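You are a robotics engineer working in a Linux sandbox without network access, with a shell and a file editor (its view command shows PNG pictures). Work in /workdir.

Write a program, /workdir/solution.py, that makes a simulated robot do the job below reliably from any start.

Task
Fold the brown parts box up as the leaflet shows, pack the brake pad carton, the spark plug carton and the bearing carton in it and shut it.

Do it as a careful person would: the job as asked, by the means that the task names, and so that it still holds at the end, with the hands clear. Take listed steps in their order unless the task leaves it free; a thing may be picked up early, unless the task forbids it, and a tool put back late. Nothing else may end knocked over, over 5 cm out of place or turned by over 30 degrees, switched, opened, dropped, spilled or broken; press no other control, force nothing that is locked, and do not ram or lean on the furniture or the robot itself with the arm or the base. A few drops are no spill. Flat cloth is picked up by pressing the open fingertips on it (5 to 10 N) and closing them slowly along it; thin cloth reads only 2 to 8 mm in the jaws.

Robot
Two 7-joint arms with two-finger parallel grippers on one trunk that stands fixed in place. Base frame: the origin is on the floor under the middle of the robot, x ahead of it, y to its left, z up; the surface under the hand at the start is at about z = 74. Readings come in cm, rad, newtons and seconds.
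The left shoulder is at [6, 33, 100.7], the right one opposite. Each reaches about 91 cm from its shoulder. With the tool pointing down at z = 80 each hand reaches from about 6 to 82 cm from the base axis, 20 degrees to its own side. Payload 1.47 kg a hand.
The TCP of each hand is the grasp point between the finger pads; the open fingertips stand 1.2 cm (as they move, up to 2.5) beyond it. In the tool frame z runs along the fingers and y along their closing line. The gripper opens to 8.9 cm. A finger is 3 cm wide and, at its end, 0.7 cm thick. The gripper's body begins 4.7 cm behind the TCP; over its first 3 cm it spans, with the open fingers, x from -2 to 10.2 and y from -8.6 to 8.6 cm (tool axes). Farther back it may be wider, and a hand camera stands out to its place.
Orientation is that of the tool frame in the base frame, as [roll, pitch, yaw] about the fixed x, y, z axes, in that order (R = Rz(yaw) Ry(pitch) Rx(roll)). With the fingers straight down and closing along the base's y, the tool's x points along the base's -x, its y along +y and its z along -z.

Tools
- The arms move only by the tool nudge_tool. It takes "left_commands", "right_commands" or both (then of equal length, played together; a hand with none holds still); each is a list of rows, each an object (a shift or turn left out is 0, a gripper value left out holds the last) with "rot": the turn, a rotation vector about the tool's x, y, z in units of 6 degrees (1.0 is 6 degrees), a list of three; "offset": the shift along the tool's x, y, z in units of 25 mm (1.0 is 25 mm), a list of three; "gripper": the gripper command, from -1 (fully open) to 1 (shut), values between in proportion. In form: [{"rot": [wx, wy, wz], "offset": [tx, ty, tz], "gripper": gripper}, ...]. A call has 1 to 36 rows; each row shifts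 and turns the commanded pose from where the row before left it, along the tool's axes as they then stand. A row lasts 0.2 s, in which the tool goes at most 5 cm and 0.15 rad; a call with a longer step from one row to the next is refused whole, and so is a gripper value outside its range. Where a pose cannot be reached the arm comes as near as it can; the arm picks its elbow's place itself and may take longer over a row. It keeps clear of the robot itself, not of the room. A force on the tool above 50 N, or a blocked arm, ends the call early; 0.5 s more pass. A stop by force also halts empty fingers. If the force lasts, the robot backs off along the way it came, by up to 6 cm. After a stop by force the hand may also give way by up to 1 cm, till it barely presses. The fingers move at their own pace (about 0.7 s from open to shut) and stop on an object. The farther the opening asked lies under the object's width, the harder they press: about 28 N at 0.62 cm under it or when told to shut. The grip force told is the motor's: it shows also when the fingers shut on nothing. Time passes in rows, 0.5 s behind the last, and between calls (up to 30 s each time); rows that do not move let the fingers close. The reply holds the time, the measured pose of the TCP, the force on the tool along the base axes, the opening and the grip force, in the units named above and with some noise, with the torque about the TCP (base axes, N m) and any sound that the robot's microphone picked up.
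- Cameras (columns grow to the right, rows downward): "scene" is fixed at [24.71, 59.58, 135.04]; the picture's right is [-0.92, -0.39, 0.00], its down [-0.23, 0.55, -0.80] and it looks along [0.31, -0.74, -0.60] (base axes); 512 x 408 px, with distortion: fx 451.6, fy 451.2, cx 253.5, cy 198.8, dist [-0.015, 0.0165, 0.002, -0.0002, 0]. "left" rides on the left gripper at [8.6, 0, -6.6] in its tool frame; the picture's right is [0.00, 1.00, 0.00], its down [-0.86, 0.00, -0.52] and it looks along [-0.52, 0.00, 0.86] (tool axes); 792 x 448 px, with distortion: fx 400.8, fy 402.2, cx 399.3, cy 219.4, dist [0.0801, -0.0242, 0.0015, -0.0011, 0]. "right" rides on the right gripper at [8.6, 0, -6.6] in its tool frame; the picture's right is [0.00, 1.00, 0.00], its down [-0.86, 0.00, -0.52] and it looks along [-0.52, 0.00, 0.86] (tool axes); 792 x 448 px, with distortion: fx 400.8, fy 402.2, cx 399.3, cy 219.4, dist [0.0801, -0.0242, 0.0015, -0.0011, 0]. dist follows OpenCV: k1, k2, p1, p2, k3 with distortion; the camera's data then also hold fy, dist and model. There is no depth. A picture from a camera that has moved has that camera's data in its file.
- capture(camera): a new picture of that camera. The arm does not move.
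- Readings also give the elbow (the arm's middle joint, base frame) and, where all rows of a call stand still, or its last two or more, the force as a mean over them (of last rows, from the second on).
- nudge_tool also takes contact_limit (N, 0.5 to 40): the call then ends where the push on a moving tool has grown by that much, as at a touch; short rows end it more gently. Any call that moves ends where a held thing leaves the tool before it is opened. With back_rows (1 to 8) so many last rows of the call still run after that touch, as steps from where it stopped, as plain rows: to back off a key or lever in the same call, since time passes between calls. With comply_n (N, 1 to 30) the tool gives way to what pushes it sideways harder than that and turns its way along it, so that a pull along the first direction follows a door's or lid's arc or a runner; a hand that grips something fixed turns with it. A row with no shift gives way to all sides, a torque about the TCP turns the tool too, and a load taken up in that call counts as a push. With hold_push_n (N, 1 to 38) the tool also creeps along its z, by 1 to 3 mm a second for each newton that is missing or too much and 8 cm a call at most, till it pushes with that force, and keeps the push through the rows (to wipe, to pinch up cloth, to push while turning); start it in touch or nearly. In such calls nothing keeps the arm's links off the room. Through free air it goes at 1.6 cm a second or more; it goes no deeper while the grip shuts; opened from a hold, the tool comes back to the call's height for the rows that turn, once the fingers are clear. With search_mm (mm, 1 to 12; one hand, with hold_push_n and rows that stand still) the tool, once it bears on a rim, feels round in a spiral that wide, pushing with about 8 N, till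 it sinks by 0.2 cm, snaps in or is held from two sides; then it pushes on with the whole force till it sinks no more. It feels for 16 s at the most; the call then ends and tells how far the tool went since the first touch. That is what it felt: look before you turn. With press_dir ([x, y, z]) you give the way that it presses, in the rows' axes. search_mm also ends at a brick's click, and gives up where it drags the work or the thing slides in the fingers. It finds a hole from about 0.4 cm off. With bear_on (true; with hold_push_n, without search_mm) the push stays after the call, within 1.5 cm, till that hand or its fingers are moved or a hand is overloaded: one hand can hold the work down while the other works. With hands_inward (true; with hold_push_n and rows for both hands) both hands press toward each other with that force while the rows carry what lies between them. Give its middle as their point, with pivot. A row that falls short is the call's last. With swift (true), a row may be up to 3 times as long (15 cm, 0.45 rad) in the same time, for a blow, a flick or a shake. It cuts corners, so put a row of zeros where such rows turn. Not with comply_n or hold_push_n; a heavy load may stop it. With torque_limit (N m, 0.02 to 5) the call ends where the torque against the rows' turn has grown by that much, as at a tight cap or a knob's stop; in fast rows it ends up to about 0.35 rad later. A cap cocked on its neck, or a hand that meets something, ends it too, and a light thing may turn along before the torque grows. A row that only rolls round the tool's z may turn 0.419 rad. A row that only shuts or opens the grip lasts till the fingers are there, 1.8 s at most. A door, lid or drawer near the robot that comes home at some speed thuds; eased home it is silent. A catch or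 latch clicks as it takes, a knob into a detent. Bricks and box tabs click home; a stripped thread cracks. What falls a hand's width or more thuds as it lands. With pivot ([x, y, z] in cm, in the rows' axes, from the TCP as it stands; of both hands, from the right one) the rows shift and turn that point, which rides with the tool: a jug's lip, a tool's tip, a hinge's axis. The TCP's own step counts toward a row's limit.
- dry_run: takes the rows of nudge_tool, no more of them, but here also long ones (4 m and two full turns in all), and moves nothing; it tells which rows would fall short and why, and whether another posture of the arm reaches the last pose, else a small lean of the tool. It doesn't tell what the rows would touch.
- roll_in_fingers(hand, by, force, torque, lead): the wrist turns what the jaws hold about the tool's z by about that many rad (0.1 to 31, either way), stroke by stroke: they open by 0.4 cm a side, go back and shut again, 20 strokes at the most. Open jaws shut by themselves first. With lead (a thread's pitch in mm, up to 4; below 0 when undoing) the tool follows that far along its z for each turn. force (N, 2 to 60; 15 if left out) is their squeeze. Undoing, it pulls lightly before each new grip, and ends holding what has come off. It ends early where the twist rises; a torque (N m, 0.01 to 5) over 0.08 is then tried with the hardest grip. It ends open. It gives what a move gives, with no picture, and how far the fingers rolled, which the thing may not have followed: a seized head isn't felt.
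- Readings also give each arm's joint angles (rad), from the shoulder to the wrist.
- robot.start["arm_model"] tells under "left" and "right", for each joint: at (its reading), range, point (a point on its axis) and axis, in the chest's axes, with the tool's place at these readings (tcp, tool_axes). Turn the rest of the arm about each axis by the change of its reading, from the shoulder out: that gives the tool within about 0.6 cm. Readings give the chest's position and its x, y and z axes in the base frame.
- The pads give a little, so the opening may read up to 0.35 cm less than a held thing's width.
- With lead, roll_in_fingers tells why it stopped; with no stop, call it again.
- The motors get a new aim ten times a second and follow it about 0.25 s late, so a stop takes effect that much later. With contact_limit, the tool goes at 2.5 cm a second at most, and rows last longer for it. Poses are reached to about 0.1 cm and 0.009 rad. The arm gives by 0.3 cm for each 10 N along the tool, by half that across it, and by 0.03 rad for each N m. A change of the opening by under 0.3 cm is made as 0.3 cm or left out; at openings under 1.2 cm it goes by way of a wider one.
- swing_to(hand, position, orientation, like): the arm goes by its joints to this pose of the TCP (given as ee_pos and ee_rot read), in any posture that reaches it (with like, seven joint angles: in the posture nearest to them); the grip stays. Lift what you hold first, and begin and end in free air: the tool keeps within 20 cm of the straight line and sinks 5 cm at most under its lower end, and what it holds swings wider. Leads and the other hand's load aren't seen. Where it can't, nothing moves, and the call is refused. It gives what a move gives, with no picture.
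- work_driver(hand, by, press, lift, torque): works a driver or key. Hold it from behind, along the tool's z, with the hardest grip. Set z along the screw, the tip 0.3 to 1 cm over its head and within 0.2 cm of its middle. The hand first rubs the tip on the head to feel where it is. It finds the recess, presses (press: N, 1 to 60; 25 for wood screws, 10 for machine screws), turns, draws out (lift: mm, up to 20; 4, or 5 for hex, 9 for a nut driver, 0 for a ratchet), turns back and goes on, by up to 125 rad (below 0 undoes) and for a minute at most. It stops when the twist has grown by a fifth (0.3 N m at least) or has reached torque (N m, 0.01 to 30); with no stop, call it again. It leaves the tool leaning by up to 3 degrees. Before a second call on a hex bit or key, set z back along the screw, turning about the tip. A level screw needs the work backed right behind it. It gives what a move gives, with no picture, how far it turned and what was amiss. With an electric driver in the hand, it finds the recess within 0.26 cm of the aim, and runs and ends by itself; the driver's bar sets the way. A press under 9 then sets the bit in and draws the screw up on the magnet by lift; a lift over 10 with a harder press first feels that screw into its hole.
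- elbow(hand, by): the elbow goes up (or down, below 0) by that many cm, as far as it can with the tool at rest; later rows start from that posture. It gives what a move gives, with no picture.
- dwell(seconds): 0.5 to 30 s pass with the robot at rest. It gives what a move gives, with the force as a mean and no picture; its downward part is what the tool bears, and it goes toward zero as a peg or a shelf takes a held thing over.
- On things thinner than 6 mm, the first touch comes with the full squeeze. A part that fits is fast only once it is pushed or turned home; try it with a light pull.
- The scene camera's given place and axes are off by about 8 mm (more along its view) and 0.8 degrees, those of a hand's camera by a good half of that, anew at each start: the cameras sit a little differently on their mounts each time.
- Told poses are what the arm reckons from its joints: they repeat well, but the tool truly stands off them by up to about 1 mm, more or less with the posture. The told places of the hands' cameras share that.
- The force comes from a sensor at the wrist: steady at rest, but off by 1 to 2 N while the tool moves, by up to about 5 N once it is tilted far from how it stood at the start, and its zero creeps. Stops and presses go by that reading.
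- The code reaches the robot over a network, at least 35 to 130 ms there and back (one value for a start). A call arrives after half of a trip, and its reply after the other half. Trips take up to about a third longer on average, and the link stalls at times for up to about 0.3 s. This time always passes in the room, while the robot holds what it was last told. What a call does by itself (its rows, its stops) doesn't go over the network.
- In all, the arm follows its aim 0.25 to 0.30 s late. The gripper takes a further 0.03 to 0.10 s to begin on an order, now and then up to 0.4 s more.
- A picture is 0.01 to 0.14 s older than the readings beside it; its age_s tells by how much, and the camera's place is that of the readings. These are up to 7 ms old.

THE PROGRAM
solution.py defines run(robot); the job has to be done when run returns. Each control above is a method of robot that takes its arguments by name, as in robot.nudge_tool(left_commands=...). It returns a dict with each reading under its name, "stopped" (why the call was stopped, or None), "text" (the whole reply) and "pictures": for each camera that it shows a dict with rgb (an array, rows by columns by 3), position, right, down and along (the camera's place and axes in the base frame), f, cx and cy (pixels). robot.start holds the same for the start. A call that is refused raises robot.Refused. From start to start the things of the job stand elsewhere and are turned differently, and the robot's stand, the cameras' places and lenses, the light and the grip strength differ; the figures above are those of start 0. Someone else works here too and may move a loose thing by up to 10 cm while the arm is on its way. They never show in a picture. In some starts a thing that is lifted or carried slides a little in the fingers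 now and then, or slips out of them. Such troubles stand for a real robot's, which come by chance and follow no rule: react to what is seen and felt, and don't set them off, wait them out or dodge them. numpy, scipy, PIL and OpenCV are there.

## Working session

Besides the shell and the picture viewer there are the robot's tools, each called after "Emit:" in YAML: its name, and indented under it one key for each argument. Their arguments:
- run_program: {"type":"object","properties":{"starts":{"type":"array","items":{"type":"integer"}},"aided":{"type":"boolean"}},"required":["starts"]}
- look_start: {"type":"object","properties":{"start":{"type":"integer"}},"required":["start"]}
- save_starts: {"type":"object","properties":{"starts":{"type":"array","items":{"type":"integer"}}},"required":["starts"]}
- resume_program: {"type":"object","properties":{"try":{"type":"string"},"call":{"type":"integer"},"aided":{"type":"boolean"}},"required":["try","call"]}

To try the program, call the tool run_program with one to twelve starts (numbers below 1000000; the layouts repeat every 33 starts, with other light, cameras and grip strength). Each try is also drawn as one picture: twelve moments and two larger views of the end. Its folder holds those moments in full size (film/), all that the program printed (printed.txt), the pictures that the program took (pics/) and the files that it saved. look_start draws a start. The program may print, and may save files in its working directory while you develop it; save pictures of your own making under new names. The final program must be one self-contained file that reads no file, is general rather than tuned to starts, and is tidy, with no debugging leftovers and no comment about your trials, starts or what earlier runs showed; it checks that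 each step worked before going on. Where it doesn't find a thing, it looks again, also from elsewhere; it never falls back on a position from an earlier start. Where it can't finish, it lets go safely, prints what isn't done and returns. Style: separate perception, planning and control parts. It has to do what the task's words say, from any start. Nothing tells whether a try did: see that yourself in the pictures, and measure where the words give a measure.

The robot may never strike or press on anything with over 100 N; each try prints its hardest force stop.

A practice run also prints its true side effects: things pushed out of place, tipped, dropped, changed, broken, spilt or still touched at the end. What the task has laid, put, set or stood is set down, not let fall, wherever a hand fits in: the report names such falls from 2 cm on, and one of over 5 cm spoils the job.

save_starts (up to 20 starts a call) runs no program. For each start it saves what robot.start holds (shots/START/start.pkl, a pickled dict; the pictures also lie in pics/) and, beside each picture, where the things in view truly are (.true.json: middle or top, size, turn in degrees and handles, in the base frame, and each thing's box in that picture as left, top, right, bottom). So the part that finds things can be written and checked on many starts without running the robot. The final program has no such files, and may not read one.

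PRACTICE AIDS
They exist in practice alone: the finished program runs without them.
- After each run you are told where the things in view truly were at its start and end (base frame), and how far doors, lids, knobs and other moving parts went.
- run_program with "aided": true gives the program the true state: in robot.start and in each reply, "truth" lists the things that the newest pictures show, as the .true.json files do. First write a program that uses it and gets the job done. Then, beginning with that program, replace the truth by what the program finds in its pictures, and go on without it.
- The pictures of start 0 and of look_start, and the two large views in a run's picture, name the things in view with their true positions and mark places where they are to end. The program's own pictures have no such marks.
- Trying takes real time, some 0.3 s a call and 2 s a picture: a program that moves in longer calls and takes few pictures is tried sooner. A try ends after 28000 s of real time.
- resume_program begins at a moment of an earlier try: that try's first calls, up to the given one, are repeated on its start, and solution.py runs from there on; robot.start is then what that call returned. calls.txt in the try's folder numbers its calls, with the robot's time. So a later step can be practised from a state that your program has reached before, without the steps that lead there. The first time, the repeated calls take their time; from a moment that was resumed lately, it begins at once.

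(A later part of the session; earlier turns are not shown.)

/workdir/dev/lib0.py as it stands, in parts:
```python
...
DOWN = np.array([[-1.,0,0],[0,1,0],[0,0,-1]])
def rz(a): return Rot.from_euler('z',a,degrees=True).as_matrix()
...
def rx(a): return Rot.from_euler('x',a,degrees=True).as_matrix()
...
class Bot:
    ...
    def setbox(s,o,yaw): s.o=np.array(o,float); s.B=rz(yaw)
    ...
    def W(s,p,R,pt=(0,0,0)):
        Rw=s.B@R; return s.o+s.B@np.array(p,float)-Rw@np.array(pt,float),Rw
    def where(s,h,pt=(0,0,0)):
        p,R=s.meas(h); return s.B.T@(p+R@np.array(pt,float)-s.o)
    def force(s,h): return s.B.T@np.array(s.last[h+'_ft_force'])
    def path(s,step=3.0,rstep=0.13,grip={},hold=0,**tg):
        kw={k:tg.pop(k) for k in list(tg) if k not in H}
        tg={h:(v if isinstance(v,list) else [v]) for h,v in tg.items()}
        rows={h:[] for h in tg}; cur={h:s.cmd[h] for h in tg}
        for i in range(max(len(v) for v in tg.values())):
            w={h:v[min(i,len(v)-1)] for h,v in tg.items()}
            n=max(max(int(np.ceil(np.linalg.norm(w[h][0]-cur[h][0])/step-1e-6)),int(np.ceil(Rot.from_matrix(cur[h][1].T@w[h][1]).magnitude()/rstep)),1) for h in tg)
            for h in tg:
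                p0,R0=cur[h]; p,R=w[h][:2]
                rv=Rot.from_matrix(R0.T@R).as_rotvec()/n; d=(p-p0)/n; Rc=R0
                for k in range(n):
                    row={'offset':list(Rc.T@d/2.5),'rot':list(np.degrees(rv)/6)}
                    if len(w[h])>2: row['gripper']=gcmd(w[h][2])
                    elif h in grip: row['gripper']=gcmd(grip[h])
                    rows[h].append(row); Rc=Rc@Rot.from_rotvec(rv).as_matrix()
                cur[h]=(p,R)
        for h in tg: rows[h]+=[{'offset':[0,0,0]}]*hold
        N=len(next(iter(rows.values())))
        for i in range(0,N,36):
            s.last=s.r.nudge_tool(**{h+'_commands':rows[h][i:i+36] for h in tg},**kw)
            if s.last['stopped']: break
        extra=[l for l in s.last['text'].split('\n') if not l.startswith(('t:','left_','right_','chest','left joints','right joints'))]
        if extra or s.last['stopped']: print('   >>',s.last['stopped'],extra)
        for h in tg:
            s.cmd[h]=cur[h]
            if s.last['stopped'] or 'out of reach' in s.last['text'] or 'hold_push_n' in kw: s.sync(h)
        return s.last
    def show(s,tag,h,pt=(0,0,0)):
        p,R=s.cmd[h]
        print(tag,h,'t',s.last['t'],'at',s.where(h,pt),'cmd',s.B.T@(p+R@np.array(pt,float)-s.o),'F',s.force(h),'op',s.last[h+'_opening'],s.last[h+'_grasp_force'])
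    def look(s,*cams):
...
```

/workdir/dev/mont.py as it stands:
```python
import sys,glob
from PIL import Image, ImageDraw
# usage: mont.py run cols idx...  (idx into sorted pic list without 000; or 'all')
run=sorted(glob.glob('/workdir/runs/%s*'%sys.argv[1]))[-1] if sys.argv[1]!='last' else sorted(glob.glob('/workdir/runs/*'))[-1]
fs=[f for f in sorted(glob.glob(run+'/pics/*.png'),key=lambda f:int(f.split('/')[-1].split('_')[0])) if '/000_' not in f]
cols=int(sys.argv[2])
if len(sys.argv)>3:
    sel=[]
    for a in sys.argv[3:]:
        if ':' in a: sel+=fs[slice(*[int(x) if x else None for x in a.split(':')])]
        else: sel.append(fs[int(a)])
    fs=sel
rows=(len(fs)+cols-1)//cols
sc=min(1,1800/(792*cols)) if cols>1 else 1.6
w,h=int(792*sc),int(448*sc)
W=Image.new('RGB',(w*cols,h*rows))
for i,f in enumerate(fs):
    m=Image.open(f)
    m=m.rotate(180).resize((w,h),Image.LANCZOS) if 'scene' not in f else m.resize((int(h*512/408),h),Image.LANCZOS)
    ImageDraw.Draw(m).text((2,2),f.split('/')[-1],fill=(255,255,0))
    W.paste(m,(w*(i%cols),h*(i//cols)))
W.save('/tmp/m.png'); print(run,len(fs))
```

```bash
cd /workdir; sed -i "s/'left joints','right joints'))/'left joints','right joints','stops so far'))/" dev/lib0.py; cat > dev/e.py <<'E'
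def run(robot):
    b=Bot(robot); b.setbox((50.7,-11,74),-10.7)
    T=(0,0,2.4)
    RL=rx(-15)@rz(30)@DOWN
    RR=rx(6)@DOWN
    P=(0,-4.44,1.15)
    b.path(left=b.W((0,6,4),RL,T),right=b.W((0,-14.2,4),RR,P),grip={'left':0,'right':8.89})
    b.path(left=b.W((0,6,0.7),RL,T),right=b.W((0,-14.2,0.5),RR,P),hold=2)
    b.path(left=b.cmd['left'],hold=10,hold_push_n=20,bear_on=True,press_dir=list(b.cmd['left'][1].T@[0,0,-1])); b.show('bear','left',T)
    for z in (0.2,0.1,0.0,-0.05):
        b.path(right=b.W((0,-14.2,z),RR,P),step=0.1,hold=2); b.show('near edge','right',P)
    b.look('right')
    for y in (-13.7,-13.6,-13.5,-13.4,-13.3,-13.2):
        b.path(right=b.W((0,y,0),RR,P),step=0.2,hold=2); b.show('edge','right',P)
    b.look('right')
    p,R=b.cmd['right']
    for a in (3,6,10,15,25,40,60,75,90):
        d=np.array([0,4.2*(1-np.cos(np.radians(a))),4.35*np.sin(np.radians(a))*min(1,1.1-a/200)])
        b.path(right=(p+b.B@d,R),step=0.3,hold=2); b.show('arc %d'%a,'right',P)
        if a in (10,40,90): b.look('right')
    b.path(right=b.W((0,-14,4),RR,P)); b.look('right')
    robot.dwell(seconds=10); b.look('right')
E
cat dev/lib0.py dev/e.py > solution.py
```

```text
(no output)
```

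Emit:
run_program:
  starts: [0]
  aided: true

```text
start 0: the program ran to its end; ended at 47 s after 31 calls; force stops 0; side effects: kitbox is still touched; picture: runs/005_start0/film.png
truly, at the start (base frame, cm): brown parts box middle [50.7, -11.0, 74.1], turned -101.0 degrees; brake pad carton middle [45.9, -38.5, 75.3], turned -63.0 degrees; brown parts box inside top [50.9, -11.1, 74.3], turned -101.0 degrees; spark plug carton middle [41.7, 13.1, 75.2], turned 149.0 degrees; bearing carton middle [53.9, 19.7, 75.0], turned -87.0 degrees; brown parts box right side middle [48.6, -22.2, 74.1], turned to 0.0 degrees (shut 90.0, open 0.0); brown parts box right back ear middle [57.7, -23.8, 74.1], turned to 0.0 degrees (shut 90.0, open 0.0); brown parts box right front ear middle [39.2, -20.4, 74.1], turned to -0.0 degrees (shut 90.0, open 0.0); brown parts box right lid wing middle [66.9, -24.6, 74.1], turned to 0.0 degrees (shut 90.0, open 0.0); brown parts box back wall middle [59.9, -12.8, 74.1], turned to -0.0 degrees (shut 90.0, open 0.0); brown parts box left front ear middle [43.4, 1.8, 74.1], turned to -0.0 degrees (shut 90.0, open 0.0); brown parts box front wall middle [41.5, -9.3, 74.1], turned to -0.0 degrees (shut 90.0, open 0.0); brown parts box left side middle [52.8, 0.1, 74.1], turned to 0.0 degrees (shut 90.0, open 0.0); brown parts box wall top middle [39.1, -8.9, 74.1], turned to -0.0 degrees (shut 90.0, open 0.0); brown parts box inner wall middle [36.7, -8.4, 74.1], turned to 0.0 degrees (shut 90.0, open 0.0); brown parts box lid middle [68.5, -14.4, 74.1], turned to 0.0 degrees (shut 90.0, open 0.0)
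truly, at the end (base frame, cm): brown parts box middle [51.1, -11.1, 74.1], turned -101.0 degrees; brake pad carton middle [45.9, -38.5, 75.3], turned -63.0 degrees; brown parts box inside top [51.3, -11.1, 74.3], turned -101.0 degrees; spark plug carton middle [41.7, 13.1, 75.2], turned 149.0 degrees; bearing carton middle [53.9, 19.7, 75.0], turned -87.0 degrees; brown parts box left side middle [53.4, 0.0, 74.2], turned to 1.5 degrees (shut 90.0, open 0.0); brown parts box right side middle [48.9, -22.2, 74.4], turned to 7.0 degrees (shut 90.0, open 0.0); brown parts box right front ear middle [39.6, -20.3, 74.4], turned to -0.0 degrees (shut 90.0, open 0.0); brown parts box left back ear middle [62.4, -1.8, 74.2], turned to 0.1 degrees (shut 90.0, open 0.0); brown parts box left front ear middle [44.0, 1.9, 74.2], turned to 0.0 degrees (shut 90.0, open 0.0); brown parts box right back ear middle [58.0, -24.0, 74.4], turned to 0.0 degrees (shut 90.0, open 0.0); brown parts box front wall middle [42.0, -9.3, 74.2], turned to 0.1 degrees (shut 90.0, open 0.0); brown parts box back wall middle [60.3, -12.9, 74.2], turned to 0.2 degrees (shut 90.0, open 0.0); brown parts box wall top middle [39.6, -8.8, 74.2], turned to -0.0 degrees (shut 90.0, open 0.0); brown parts box inner wall middle [37.2, -8.3, 74.2], turned to -0.0 degrees (shut 90.0, open 0.0); brown parts box left lid wing middle [71.2, -4.6, 74.2], turned to 0.1 degrees (shut 90.0, open 0.0)
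truly, parts that move: brown parts box right side turns from 90 (shut) to 0 (open) degrees: 0 at the start, 0 to 13.2 on the way, 7 at the end; brown parts box right back ear turns from 90 (shut) to 0 (open) degrees: 0 at the start, 0 to 0 on the way, 0 at the end; brown parts box right front ear turns from 90 (shut) to 0 (open) degrees: -0 at the start, -0 to -0 on the way, -0 at the end; brown parts box right lid wing turns from 90 (shut) to 0 (open) degrees: 0 at the start, 0 to 0 on the way, -0 at the end; brown parts box back wall turns from 90 (shut) to 0 (open) degrees: -0 at the start, -0 to 0.6 on the way, 0.2 at the end; brown parts box left front ear turns from 90 (shut) to 0 (open) degrees: -0 at the start, -0 to -0 on the way, 0 at the end; brown parts box front wall turns from 90 (shut) to 0 (open) degrees: -0 at the start, -0 to 0.1 on the way, 0.1 at the end; brown parts box left side turns from 90 (shut) to 0 (open) degrees: 0 at the start, 0 to 1.6 on the way, 1.5 at the end
right t 8.6 at [ -0.02 -14.19   0.23] cmd [ -0.  -14.2   0.2] F [ 0.43 -0.12 -0.3 ] op 8.88 0.1
near edge right t 9.8 at [ -0.05 -14.22   0.1 ] cmd [ -0.  -14.2   0.1] F [ 0.51 -0.01 -0.4 ] op 8.88 0.1
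near edge right t 11.1 at [ -0.05 -14.22   0.08] cmd [ -0.  -14.2   0. ] F [ 1.17 -0.29  0.7 ] op 8.88 0.0
near edge right t 12.4 at [ -0.07 -14.22   0.09] cmd [ -0.   -14.2   -0.05] F [1.31 0.04 0.9 ] op 8.88 0.0
   look {'BOX': ([50.9, -11.2, 74.1], -101.0, 0)}
edge right t 14.1 at [ -0.04 -13.8    0.08] cmd [  0.  -13.7   0. ] F [-0.29 -1.68  2.5 ] op 8.88 0.2
edge right t 15.4 at [ -0.04 -13.67   0.08] cmd [  0.  -13.6   0. ] F [ 0.73 -1.69  2.6 ] op 8.88 0.5
edge right t 16.6 at [ -0.04 -13.59   0.07] cmd [  0.  -13.5   0. ] F [ 0.24 -1.79  2.8 ] op 8.88 0.3
edge right t 17.9 at [ -0.04 -13.55   0.07] cmd [  0.  -13.4   0. ] F [-0.15 -2.98  3.  ] op 8.88 0.3
edge right t 19.1 at [ -0.04 -13.54   0.07] cmd [  0.  -13.3   0. ] F [ 0.2  -4.85  1.8 ] op 8.88 0.0
edge right t 20.3 at [ -0.06 -13.53   0.05] cmd [  0.  -13.2   0. ] F [ 0.56 -6.2   1.8 ] op 8.91 0.1
   look {'BOX': ([51.0, -11.2, 74.1], -101.0, 0)}
arc 3 right t 21.7 at [ -0.06 -13.53   0.17] cmd [ -0.   -13.19   0.23] F [ 1.16 -5.58 -0.5 ] op 8.88 0.4
arc 6 right t 22.9 at [ -0.05 -13.51   0.36] cmd [  0.   -13.18   0.45] F [ 1.46 -5.02 -1.3 ] op 8.88 0.2
arc 10 right t 24.4 at [ -0.04 -13.5    0.6 ] cmd [  0.   -13.14   0.76] F [ 1.12 -5.39 -1.9 ] op 8.88 0.6
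   look {'BOX': ([51.0, -11.2, 74.1], -101.0, 0), 'right side': 7.2}
arc 15 right t 25.9 at [ -0.06 -13.45   0.99] cmd [  0.   -13.06   1.13] F [ 0.27 -5.75 -2.2 ] op 8.88 0.0
arc 25 right t 27.6 at [ -0.08 -13.29   1.64] cmd [ -0.   -12.81   1.79] F [ 1.02 -7.54 -2.4 ] op 8.88 0.1
arc 40 right t 29.4 at [ -0.01 -12.14   2.52] cmd [  0.   -12.22   2.52] F [ 0.57 -0.3  -0.5 ] op 8.88 0.1
   look {'BOX': ([51.1, -11.0, 74.1], -101.0, 0), 'right side': 7.0, 'left side': 1.5}
arc 60 right t 31.5 at [  0.01 -11.04   3.08] cmd [  0.   -11.1    3.01] F [ 0.43 -0.12 -0.3 ] op 8.88 0.0
arc 75 right t 33.4 at [  0.   -10.06   3.12] cmd [  0.   -10.09   3.05] F [ 0.39 -0.44 -0.1 ] op 8.88 0.1
arc 90 right t 35.2 at [-0.02 -9.02  2.84] cmd [-0.   -9.    2.83] F [ 0.37 -0.34 -0.4 ] op 8.88 0.0
   look {'BOX': ([51.1, -11.0, 74.1], -101.0, 0), 'left side': 1.5, 'right side': 7.0}
   look {'BOX': ([51.1, -11.0, 74.1], -101.0, 0), 'left side': 1.5, 'right side': 7.0}
   look {'BOX': ([51.1, -11.1, 74.1], -101.0, 0), 'left side': 1.5, 'right side': 7.0}
```

```bash
cd /workdir; head -8 $(ls -d runs/* | tail -1)/printed.txt; python3 dev/mont.py last 2 0:6
```

```text
bear left t 7.0 at [0.23 5.83 0.48] cmd [0.23 5.83 0.48] F [-6.83  2.78 20.3 ] op 0.0 21.8
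near edge right t 8.6 at [ -0.02 -14.19   0.23] cmd [ -0.  -14.2   0.2] F [ 0.43 -0.12 -0.3 ] op 8.88 0.1
near edge right t 9.8 at [ -0.05 -14.22   0.1 ] cmd [ -0.  -14.2   0.1] F [ 0.51 -0.01 -0.4 ] op 8.88 0.1
near edge right t 11.1 at [ -0.05 -14.22   0.08] cmd [ -0.  -14.2   0. ] F [ 1.17 -0.29  0.7 ] op 8.88 0.0
near edge right t 12.4 at [ -0.07 -14.22   0.09] cmd [ -0.   -14.2   -0.05] F [1.31 0.04 0.9 ] op 8.88 0.0
   look {'BOX': ([50.9, -11.2, 74.1], -101.0, 0)}
edge right t 14.1 at [ -0.04 -13.8    0.08] cmd [  0.  -13.7   0. ] F [-0.29 -1.68  2.5 ] op 8.88 0.2
edge right t 15.4 at [ -0.04 -13.67   0.08] cmd [  0.  -13.6   0. ] F [ 0.73 -1.69  2.6 ] op 8.88 0.5
/workdir/runs/005_start0 6
```

View /tmp/m.png

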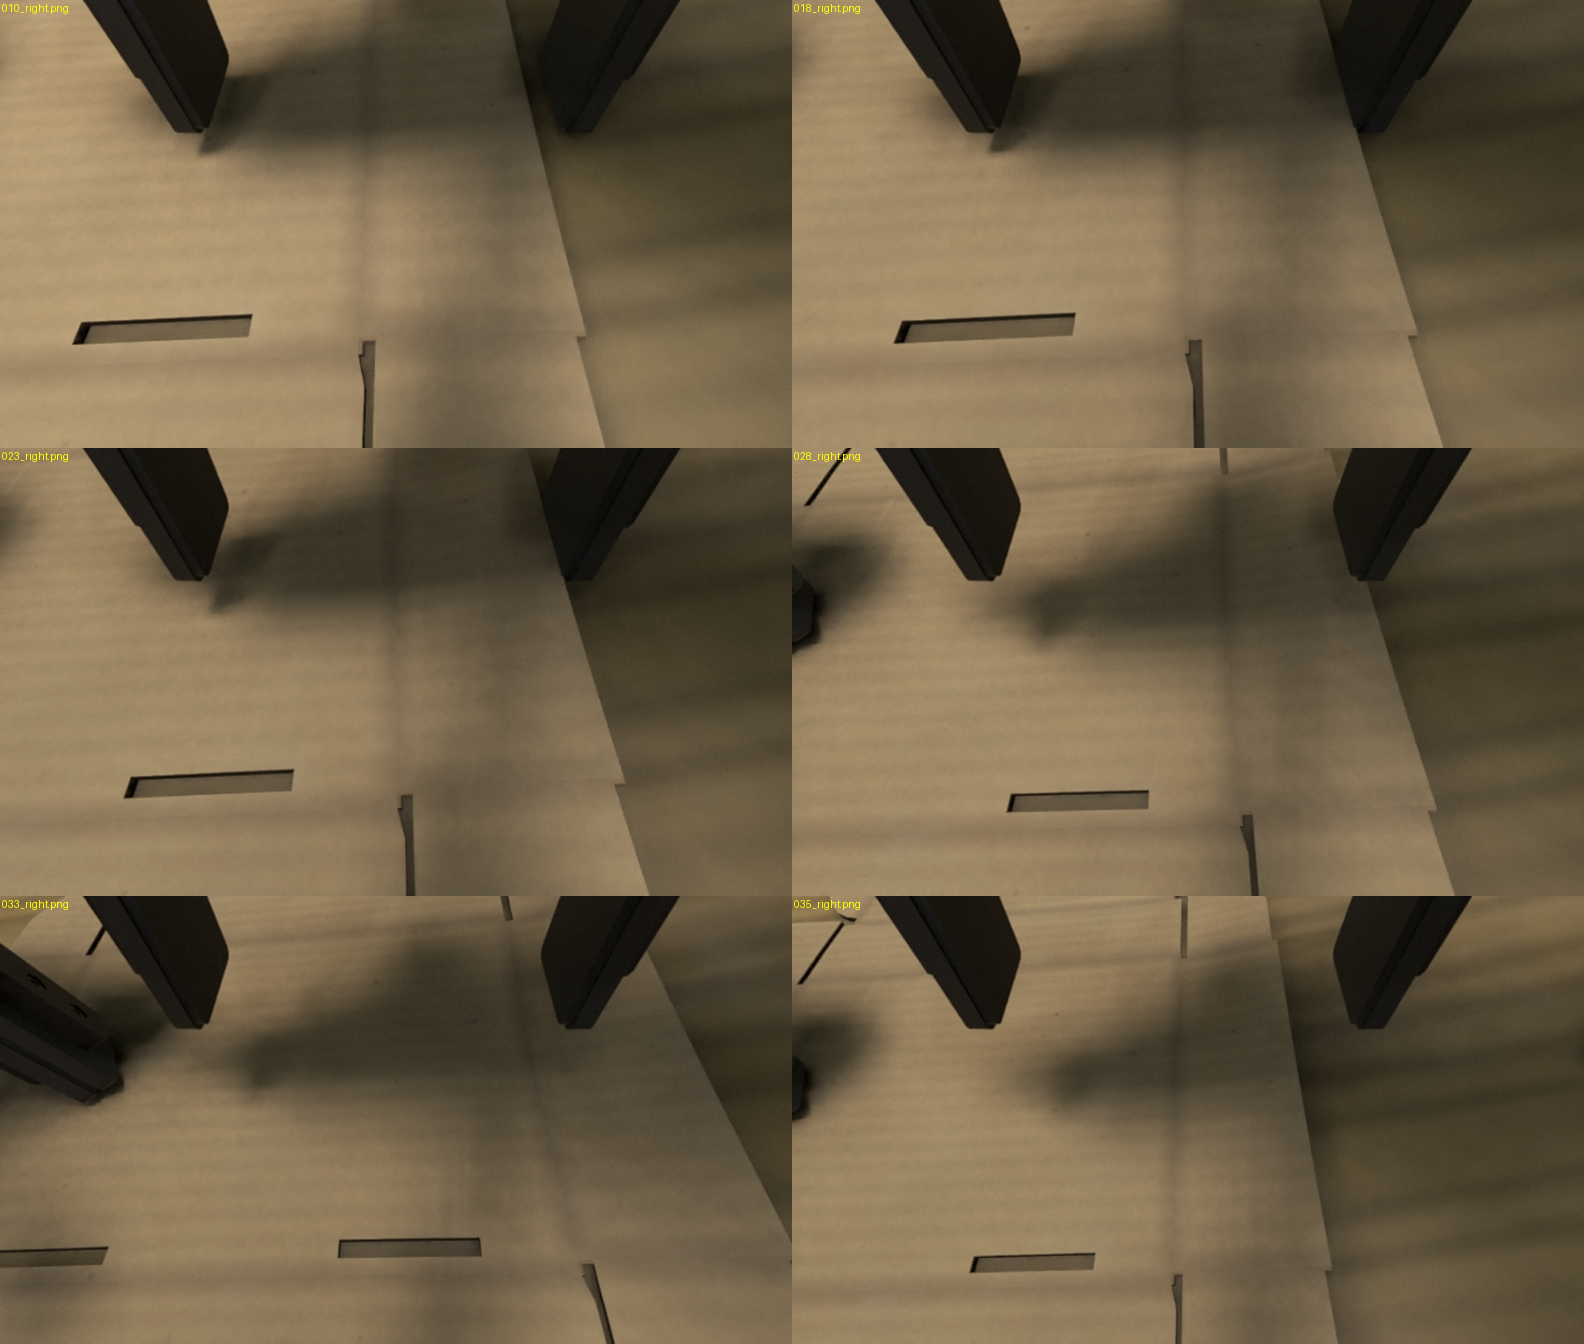

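```bash
cd /workdir; cat >> dev/lib0.py <<'E'
T=(0,0,2.4)
def arcpt(hinge,r,a,sgn=-1,x=0):
    a=np.radians(a); return (x,sgn*(hinge+r*np.cos(a)),0.14+r*np.sin(a))
def boxfromtruth(b):
    l=np.array(b.truth['left side']['pivot']); r=np.array(b.truth['right side']['pivot']); v=l-r
    o=(l+r)/2; o[2]=74
    b.setbox(o,np.degrees(np.arctan2(v[1],v[0]))-90); print('box',o,np.degrees(np.arctan2(v[1],v[0]))-90)
E
cat > dev/e.py <<'E'
def run(robot):
    b=Bot(robot); b.setbox((50.7,-11,74),-10.7)
    TO=(0,0,1.1)
    b.path(left=b.W((0,0,3),rz(10)@DOWN,TO),right=b.W((0,-25,15),DOWN,TO),grip={'left':8.89,'right':8.89})
    b.path(left=b.W((0,0,0.7),rz(10)@DOWN,TO),hold=1)
    b.path(left=b.W((0,0,0.0),rz(10)@DOWN,TO),step=0.1,hold=2); b.show('press','left',TO)
    b.setbox((48.7,-9,74),0)
    b.path(left=b.W((0,0,0.0),rz(10)@DOWN,TO),step=0.4,rstep=0.03,hold=2); b.show('slid','left',TO)
    b.path(left=b.W((0,0,3),rz(10)@DOWN,TO))
    b.look('left','scene'); boxfromtruth(b)
    RL=rx(-25)@rz(0)@DOWN
    RR=rx(8)@DOWN
    P=(0,-4.44,1.15)
    b.path(left=b.W((2,1,3),RL,T),right=b.W((-2,-14.2,4),RR,P),grip={'left':0,'right':8.89})
    b.path(left=b.W((2,1,0.9),RL,T),right=b.W((-2,-14.2,0.5),RR,P),hold=1)
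    b.path(left=b.W((2,1,0.0),RL,T),right=b.W((-2,-14.0,0.1),RR,P),step=0.1,hold=2); b.show('bear','left',T); b.show('near edge','right',P)
    b.path(right=b.W((-2,-13.2,0.08),RR,P),step=0.1,hold=2); b.show('edge','right',P)
    for a in (5,10,15,20):
        b.path(right=b.W(arcpt(9.15,4.05,a,x=-2),RR,P),step=0.15,hold=2); b.show('arc %d'%a,'right',P)
    b.look('right')
    b.path(right=b.W((-2,-14.2,1.3),RR,P),step=0.3); b.look('right')
    R2=rx(35)@DOWN
    b.path(right=[b.W((-2,-14.2,1.0),R2,P),b.W((-2,-14.0,0.5),R2,P)],step=0.5,hold=1); b.show('under','right',P)
    b.path(right=[b.W((-2,-13.0,0.5),R2,P)],step=0.25,hold=2); b.show('under','right',P)
    for a,r in ((15,3.6),(25,3.4),(40,3.2)):
        b.path(right=b.W(arcpt(9.15,r,a,x=-2),R2,P),step=0.3,hold=2); b.show('arc %d'%a,'right',P)
    b.look('right')
    R3=rx(35)@DOWN; Q=(0,0.5,2.4)
    b.path(right=b.W((-2,-15,1.5),R2,P)); b.look('right')
    b.path(right=b.W((-2,-15,1.5),R3,Q),grip={'right':0},hold=3)
    a0=25
    for a1 in (60,88,100,112,125):
        b.path(right=[b.W(arcpt(9.15,3.3,a,x=-2),rx(max(35,a-55))@DOWN,Q) for a in np.linspace(a0,a1,8)],step=0.5,hold=2); b.show('arc %d'%a1,'right',Q)
        b.look('right')
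        b.path(right=[b.W(arcpt(9.15,3.3,a,x=-2),R3,Q) for a in np.linspace(a1,a1-50,4)],step=1); a0=a1-50
        b.look('right')
    robot.dwell(seconds=20); b.look('right','left','scene')
E
cat dev/lib0.py dev/e.py > solution.py
```

```text
(no output)
```

Emit:
run_program:
  starts: [0]
  aided: true

```text
start 0: the program ran to its end; ended at 90 s after 51 calls; force stops 0; side effects: kitbox is still touched; picture: runs/006_start0/film.png
truly, at the start (base frame, cm): brown parts box middle [50.7, -11.0, 74.1], turned -101.0 degrees; brake pad carton middle [45.9, -38.5, 75.3], turned -63.0 degrees; brown parts box inside top [50.9, -11.1, 74.3], turned -101.0 degrees; spark plug carton middle [41.7, 13.1, 75.2], turned 149.0 degrees; bearing carton middle [53.9, 19.7, 75.0], turned -87.0 degrees; brown parts box right side middle [48.6, -22.2, 74.1], turned to 0.0 degrees (shut 90.0, open 0.0); brown parts box right back ear middle [57.7, -23.8, 74.1], turned to 0.0 degrees (shut 90.0, open 0.0); brown parts box right front ear middle [39.2, -20.4, 74.1], turned to -0.0 degrees (shut 90.0, open 0.0); brown parts box right lid wing middle [66.9, -24.6, 74.1], turned to 0.0 degrees (shut 90.0, open 0.0); brown parts box back wall middle [59.9, -12.8, 74.1], turned to -0.0 degrees (shut 90.0, open 0.0); brown parts box left front ear middle [43.4, 1.8, 74.1], turned to -0.0 degrees (shut 90.0, open 0.0); brown parts box front wall middle [41.5, -9.3, 74.1], turned to -0.0 degrees (shut 90.0, open 0.0); brown parts box left side middle [52.8, 0.1, 74.1], turned to 0.0 degrees (shut 90.0, open 0.0); brown parts box wall top middle [39.1, -8.9, 74.1], turned to -0.0 degrees (shut 90.0, open 0.0); brown parts box inner wall middle [36.7, -8.4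, 74.1], turned to 0.0 degrees (shut 90.0, open 0.0); brown parts box lid middle [68.5, -14.4, 74.1], turned to 0.0 degrees (shut 90.0, open 0.0)
truly, at the end (base frame, cm): brown parts box middle [49.8, -10.1, 74.1], turned -99.0 degrees; brown parts box inside top [50.0, -10.1, 74.3], turned -99.0 degrees; spark plug carton middle [41.7, 13.1, 75.2], turned 149.0 degrees; bearing carton middle [53.9, 19.7, 75.0], turned -87.0 degrees; brown parts box right side middle [48.1, -21.3, 74.1], turned to 0.0 degrees (shut 90.0, open 0.0); brown parts box back wall middle [59.0, -11.5, 74.1], turned to 0.0 degrees (shut 90.0, open 0.0); brown parts box right front ear middle [38.7, -19.8, 74.2], turned to 0.0 degrees (shut 90.0, open 0.0); brown parts box left side middle [51.5, 1.1, 74.2], turned to 0.0 degrees (shut 90.0, open 0.0); brown parts box front wall middle [40.6, -8.7, 74.1], turned to -0.0 degrees (shut 90.0, open 0.0); brown parts box left back ear middle [60.6, -0.3, 74.2], turned to 0.1 degrees (shut 90.0, open 0.0); brown parts box right back ear middle [57.3, -22.6, 74.2], turned to 0.1 degrees (shut 90.0, open 0.0); brown parts box wall top middle [38.1, -8.3, 74.2], turned to -0.0 degrees (shut 90.0, open 0.0); brown parts box left front ear middle [42.1, 2.5, 74.2], turned to -0.0 degrees (shut 90.0, open 0.0); brown parts box lid middle [67.7, -12.8, 74.1], turned to -0.0 degrees (shut 90.0, open 0.0); brown parts box inner wall middle [35.7, -8.0, 74.2], turned to -0.0 degrees (shut 90.0, open 0.0); brown parts box left lid wing middle [69.5, -2.6, 74.1], turned to 0.0 degrees (shut 90.0, open 0.0)
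truly, parts that move: brown parts box right side turns from 90 (shut) to 0 (open) degrees: 0 at the start, 0 to 4.4 on the way, 0 at the end; brown parts box right back ear turns from 90 (shut) to 0 (open) degrees: 0 at the start, 0 to 0.1 on the way, 0.1 at the end; brown parts box right front ear turns from 90 (shut) to 0 (open) degrees: -0 at the start, -0 to -0 on the way, 0 at the end; brown parts box right lid wing turns from 90 (shut) to 0 (open) degrees: 0 at the start, 0 to 0 on the way, 0 at the end; brown parts box back wall turns from 90 (shut) to 0 (open) degrees: -0 at the start, -0 to -0 on the way, 0 at the end; brown parts box left front ear turns from 90 (shut) to 0 (open) degrees: -0 at the start, -0 to -0 on the way, -0 at the end; brown parts box front wall turns from 90 (shut) to 0 (open) degrees: -0 at the start, -0 to -0 on the way, -0 at the end; brown parts box left side turns from 90 (shut) to 0 (open) degrees: 0 at the start, 0 to 0 on the way, 0 at the end
47] cmd [2. 1. 0.] F [-1.92  1.44  6.9 ] op 0.0 19.0
near edge right t 16.6 at [ -2.01 -13.96   0.11] cmd [ -2.  -14.    0.1] F [ 0.47 -0.44  1.7 ] op 8.88 0.7
edge right t 19.5 at [ -2.01 -13.4    0.1 ] cmd [ -2.   -13.2    0.08] F [-0.03 -4.04  0.5 ] op 8.88 0.2
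arc 5 right t 21.1 at [ -2.04 -13.35   0.43] cmd [ -2.   -13.18   0.49] F [ 0.87 -3.92 -1.5 ] op 8.88 0.3
arc 10 right t 22.8 at [ -2.03 -13.17   0.86] cmd [ -2.   -13.14   0.84] F [ 0.74 -0.2  -0.5 ] op 8.88 0.0
arc 15 right t 24.4 at [ -1.99 -13.08   1.21] cmd [ -2.   -13.06   1.19] F [ 0.47 -0.44 -0.6 ] op 8.88 0.1
arc 20 right t 26.1 at [ -2.06 -12.97   1.57] cmd [ -2.   -12.96   1.53] F [ 0.74 -0.2  -0.5 ] op 8.88 0.1
   look {'BOX': ([49.8, -10.1, 74.1], -99.0, 0), 'right side': 0.5}
   look {'BOX': ([49.8, -10.1, 74.1], -99.0, 0), 'right side': 0.5}
under right t 30.1 at [ -2.01 -13.97   0.53] cmd [ -2.  -14.    0.5] F [ 1.98 -1.13 -1.5 ] op 8.88 0.1
under right t 31.9 at [ -1.99 -13.05   0.56] cmd [ -2.  -13.    0.5] F [ 2.66 -2.35  1.  ] op 8.91 0.7
arc 15 right t 33.6 at [ -2.   -12.6    1.05] cmd [ -2.   -12.63   1.07] F [ 1.71 -1.37 -1.3 ] op 8.88 0.1
arc 25 right t 35.2 at [ -2.03 -12.22   1.54] cmd [ -2.   -12.23   1.58] F [ 1.68 -1.17 -1.6 ] op 8.88 0.0
arc 40 right t 36.8 at [ -2.06 -11.56   2.19] cmd [ -2.  -11.6   2.2] F [ 2.09 -1.21 -1.6 ] op 8.88 0.1
   look {'BOX': ([49.8, -10.1, 74.1], -99.0, 0)}
   look {'BOX': ([49.8, -10.1, 74.1], -99.0, 0)}
arc 60 right t 43.6 at [ -1.96 -10.79   2.98] cmd [ -2.  -10.8   3. ] F [ 1.8  -1.26 -1.6 ] op 0.0 23.0
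   look {'BOX': ([49.8, -10.1, 74.1], -99.0, 0)}
   look {'BOX': ([49.8, -10.1, 74.1], -99.0, 0)}
arc 88 right t 49.2 at [-2.01 -9.22  3.41] cmd [-2.   -9.27  3.44] F [ 1.58 -1.19 -1.8 ] op 0.0 22.4
   look {'BOX': ([49.8, -10.1, 74.1], -99.0, 0)}
   look {'BOX': ([49.8, -10.1, 74.1], -99.0, 0)}
arc 100 right t 54.7 at [-2.01 -8.52  3.39] cmd [-2.   -8.58  3.39] F [ 1.94 -1.54 -1.7 ] op 0.0 22.0
   look {'BOX': ([49.8, -10.1, 74.1], -99.0, 0)}
   look {'BOX': ([49.8, -10.1, 74.1], -99.0, 0)}
arc 112 right t 60.6 at [-2.05 -7.87  3.13] cmd [-2.   -7.91  3.2 ] F [ 2.32 -2.09 -2.1 ] op 0.0 22.3
   look {'BOX': ([49.8, -10.1, 74.1], -99.0, 0)}
   look {'BOX': ([49.8, -10.1, 74.1], -99.0, 0)}
arc 125 right t 66.7 at [-1.97 -7.31  3.07] cmd [-2.   -7.26  2.84] F [ 2.   -4.06  7.  ] op 0.0 22.1
   look {'BOX': ([49.8, -10.1, 74.1], -99.0, 0)}
   look {'BOX': ([49.8, -10.1, 74.1], -99.0, 0)}
   look {'BOX': ([49.8, -10.1, 74.1], -99.0, 0)}
```

```bash
cd /workdir; head -14 $(ls -d runs/* | tail -1)/printed.txt; python3 dev/mont.py last 3 2:
```

```text
press left t 6.5 at [ 0.04 -0.09  0.42] cmd [0. 0. 0.] F [-1.91  1.47  6.8 ] op 8.91 0.7
slid left t 9.2 at [ 0.13 -0.18  0.39] cmd [0. 0. 0.] F [ 1.8 -1.2  5.7] op 8.91 1.3
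   look {'BOX': ([49.7, -10.1, 74.2], -98.0, 0)}
box [ 49.7  -10.05  74.  ] -8.174414626460262
bear left t 16.6 at [2.06 0.87 0.47] cmd [2. 1. 0.] F [-1.92  1.44  6.9 ] op 0.0 19.0
near edge right t 16.6 at [ -2.01 -13.96   0.11] cmd [ -2.  -14.    0.1] F [ 0.47 -0.44  1.7 ] op 8.88 0.7
edge right t 19.5 at [ -2.01 -13.4    0.1 ] cmd [ -2.   -13.2    0.08] F [-0.03 -4.04  0.5 ] op 8.88 0.2
arc 5 right t 21.1 at [ -2.04 -13.35   0.43] cmd [ -2.   -13.18   0.49] F [ 0.87 -3.92 -1.5 ] op 8.88 0.3
arc 10 right t 22.8 at [ -2.03 -13.17   0.86] cmd [ -2.   -13.14   0.84] F [ 0.74 -0.2  -0.5 ] op 8.88 0.0
arc 15 right t 24.4 at [ -1.99 -13.08   1.21] cmd [ -2.   -13.06   1.19] F [ 0.47 -0.44 -0.6 ] op 8.88 0.1
arc 20 right t 26.1 at [ -2.06 -12.97   1.57] cmd [ -2.   -12.96   1.53] F [ 0.74 -0.2  -0.5 ] op 8.88 0.1
   look {'BOX': ([49.8, -10.1, 74.1], -99.0, 0), 'right side': 0.5}
   look {'BOX': ([49.8, -10.1, 74.1], -99.0, 0), 'right side': 0.5}
under right t 30.1 at [ -2.01 -13.97   0.53] cmd [ -2.  -14.    0.5] F [ 1.98 -1.13 -1.5 ] op 8.88 0.1
/workdir/runs/006_start0 17
```

View /tmp/m.png

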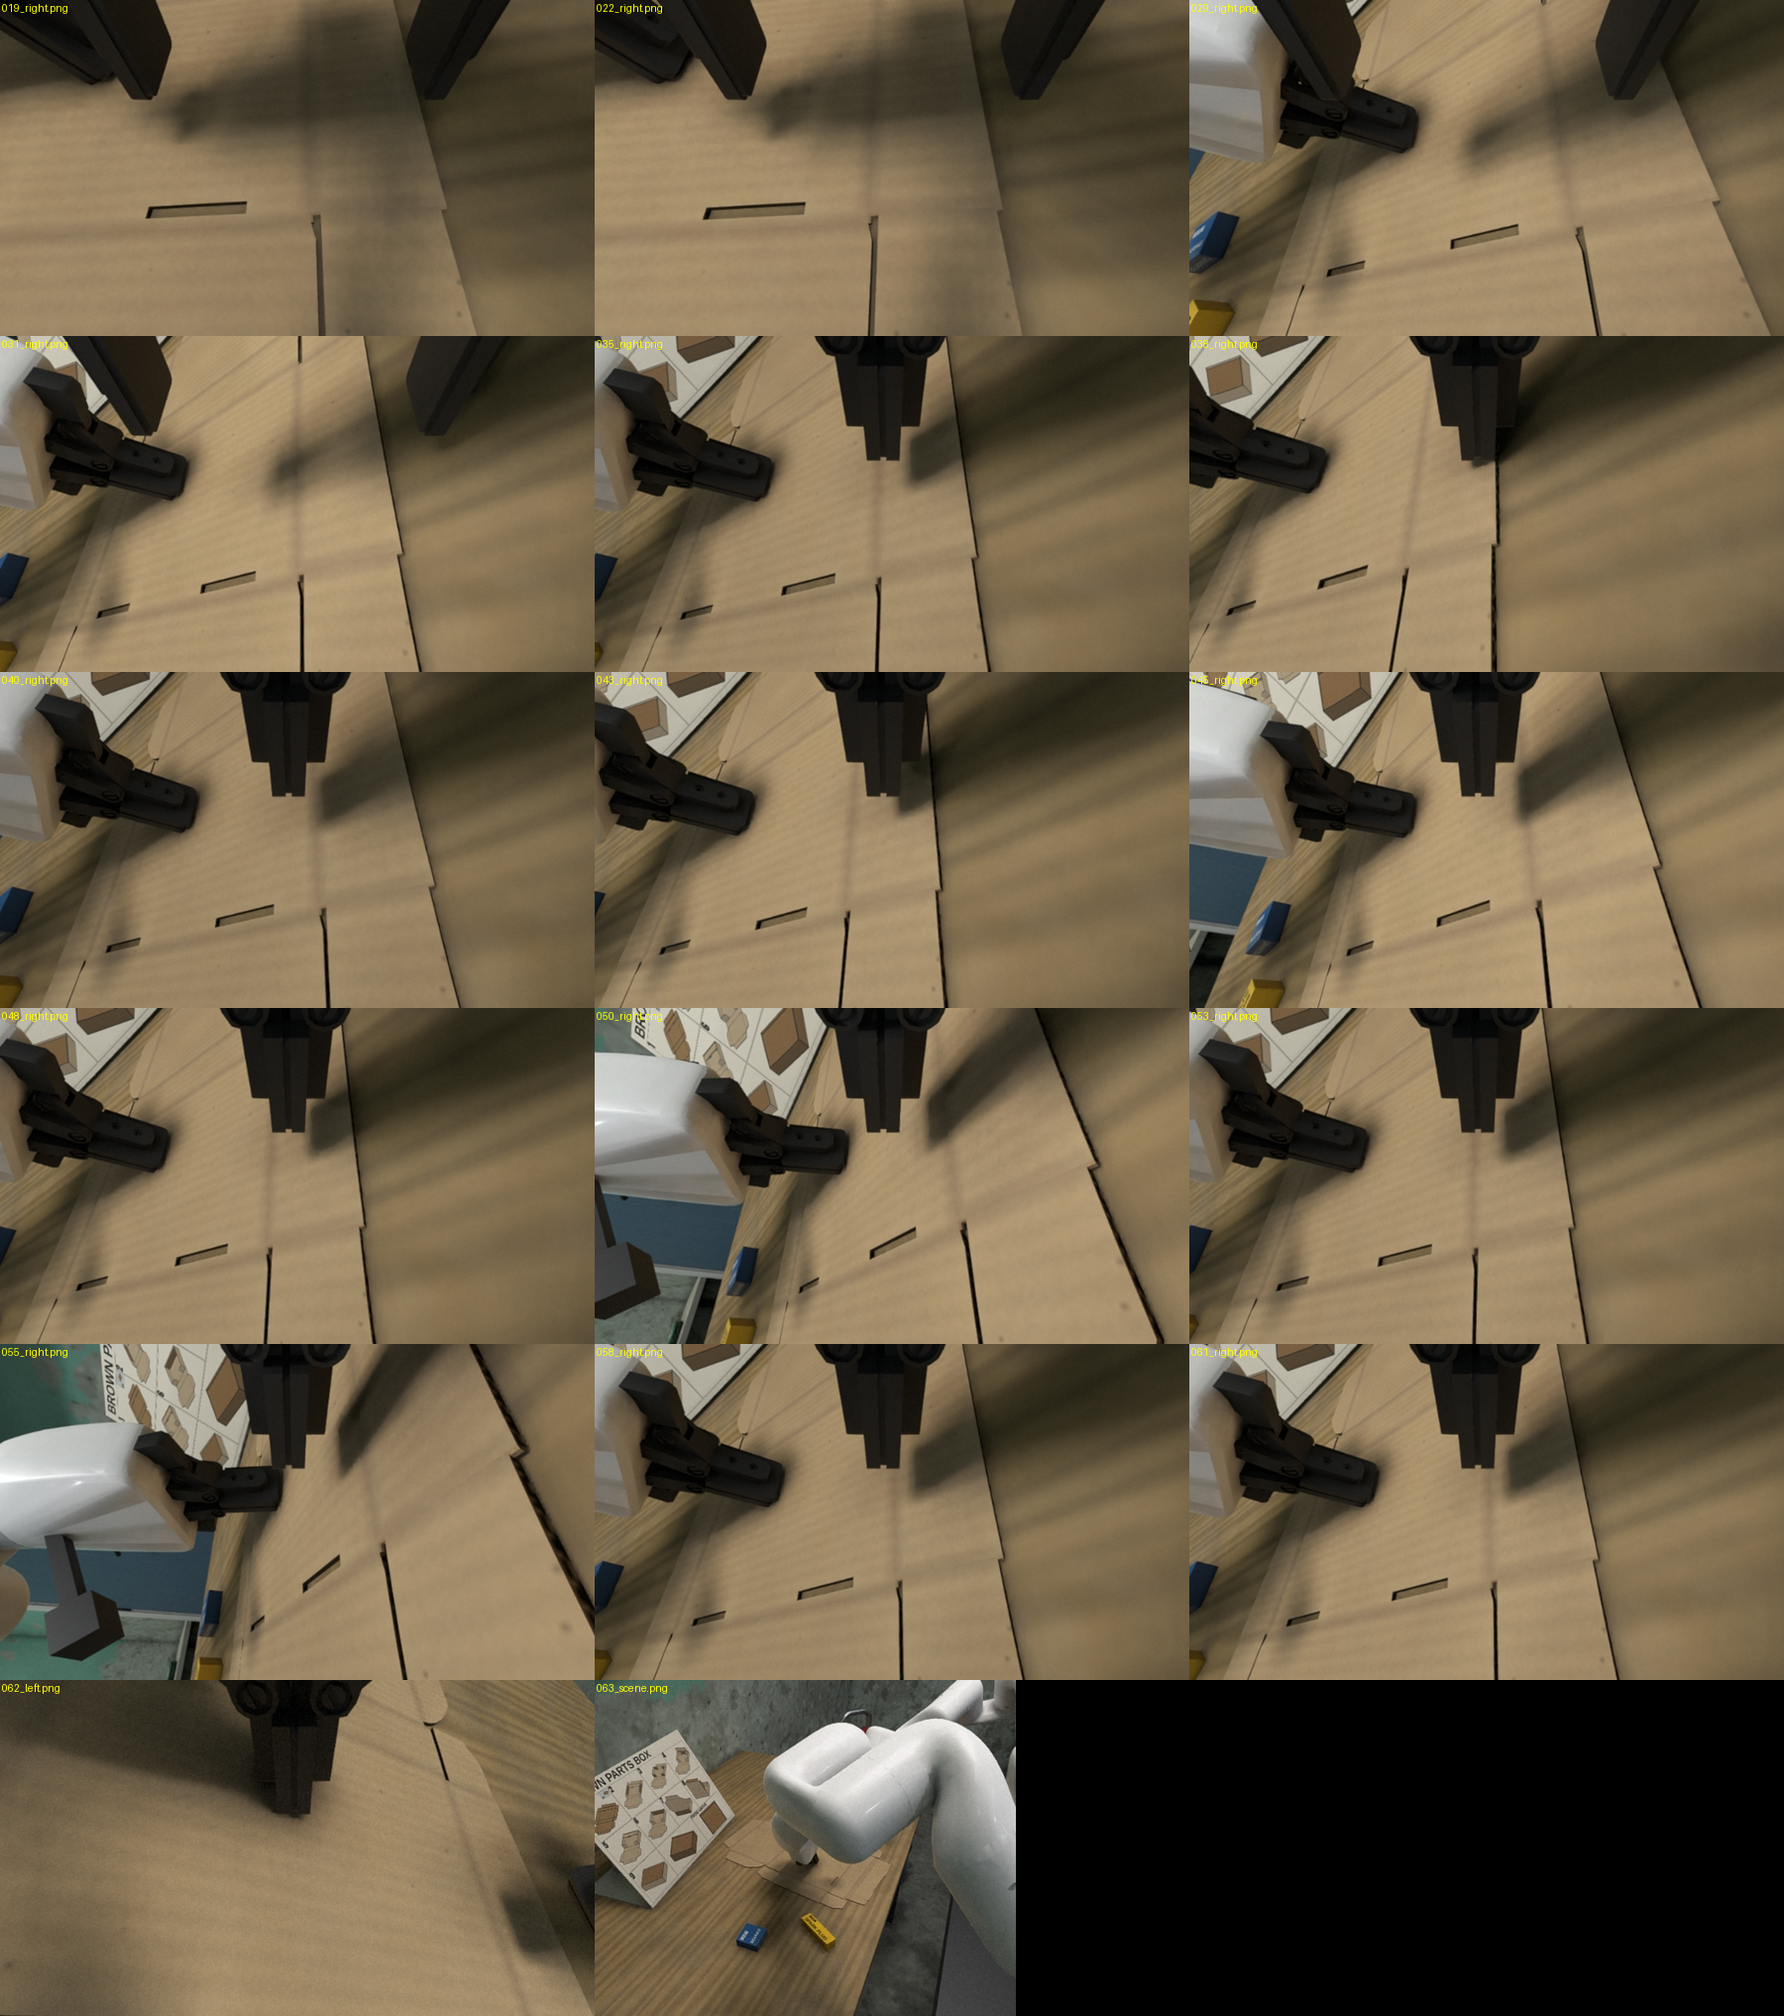

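```bash
cd /workdir; cat >> dev/lib0.py <<'E'
EZ=np.array([0,0,1.])
def tool(cam,lean_dir=None,lean=0):
    x=np.array([cam[0],cam[1],0.]); x/=np.linalg.norm(x); z=-EZ
    R=np.column_stack([x,np.cross(z,x),z])
    if lean:
        u=np.array([lean_dir[0],lean_dir[1],0.]); u/=np.linalg.norm(u)
        R=Rot.from_rotvec(np.cross(EZ,u)*np.radians(lean)).as_matrix()@R
    return R
OTHER={'left':'right','right':'left'}; SG={'left':1,'right':-1}
def hold(b,h,xy,R,F=25):
    b.path(**{h:[b.W((*xy,3),R,T),b.W((*xy,0.8),R,T)]},grip={h:0},hold=1)
    b.path(**{h:b.cmd[h]},hold=10,hold_push_n=F,bear_on=True,press_dir=list(b.cmd[h][1].T@[0,0,-1])); b.show('bear',h,T)
E
cat > dev/e.py <<'E'
PAR={(48.0,-3.3):[(2.5,5),(2.5,8)],(56.1,-3.1):[(2.5,12),(6,8)],(55.3,-9.1):[(6,12),(14,8)],(56.1,3.0):[(2.5,3),(25,8)]}
def run(robot):
    b=Bot(robot); boxfromtruth(b)
    par=PAR[tuple(b.truth['']['centre'][:2])]
    for h,(lean,fn) in zip(('right','left'),par):
        s=SG[h]; o=OTHER[h]; u=np.array([0,s,0.])
        R=tool((-1,0),u,lean); P=(0,4.44*np.sign(R[:,1]@u),1.19)
        RH=tool((-1,0),-u,15)
        b.path(**{o:b.W((2,-s*2,6),RH,T),h:b.W((-1,s*14.3,5),R,P)},grip={o:0,h:8.89})
        hold(b,o,(2,-s*2),RH,26)
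        z0=0.5*np.sin(np.radians(lean))
        b.path(**{h:b.W((-1,s*14.3,z0+0.5),R,P)},hold=1)
        b.path(**{h:b.W((-1,s*14.1,z0-0.15),R,P)},step=0.12,hold=2); b.show('down',h,P); f0=b.force(h)
        z0=b.where(h,P)[2]-0.05
        y=13.4
        for k in range(3):
            b.path(**{h:b.W((-1,s*y,z0),R,P)},step=0.15,hold=2); b.show('edge',h,P)
            f=s*b.force(h)[1]
            if f>fn-1: break
            y-=(fn-f)/18
        for a0,a1 in ((0,6),(6,18)):
            b.path(**{h:[b.W((-1,s*(y-4.35*(1-np.cos(a))),z0+4.35*np.sin(a)),R,P) for a in np.radians(np.linspace(a0,a1,4)[1:])]},hold=2); b.show('arc %d'%a1,h,P)
            b.look(h)
        b.path(**{h:b.W((-1,s*14.5,1.5),R,P)},step=0.5); b.look(h)
        print('RESULT',h,lean,fn,b.truth[h+' side']['now'])
        b.path(**{o:b.W((2,-s*2,5),RH,T),h:b.W((-1,s*14.3,5),R,P)})
        b.look('scene'); boxfromtruth(b)
E
cat dev/lib0.py dev/e.py > solution.py
```

```text
(no output)
```

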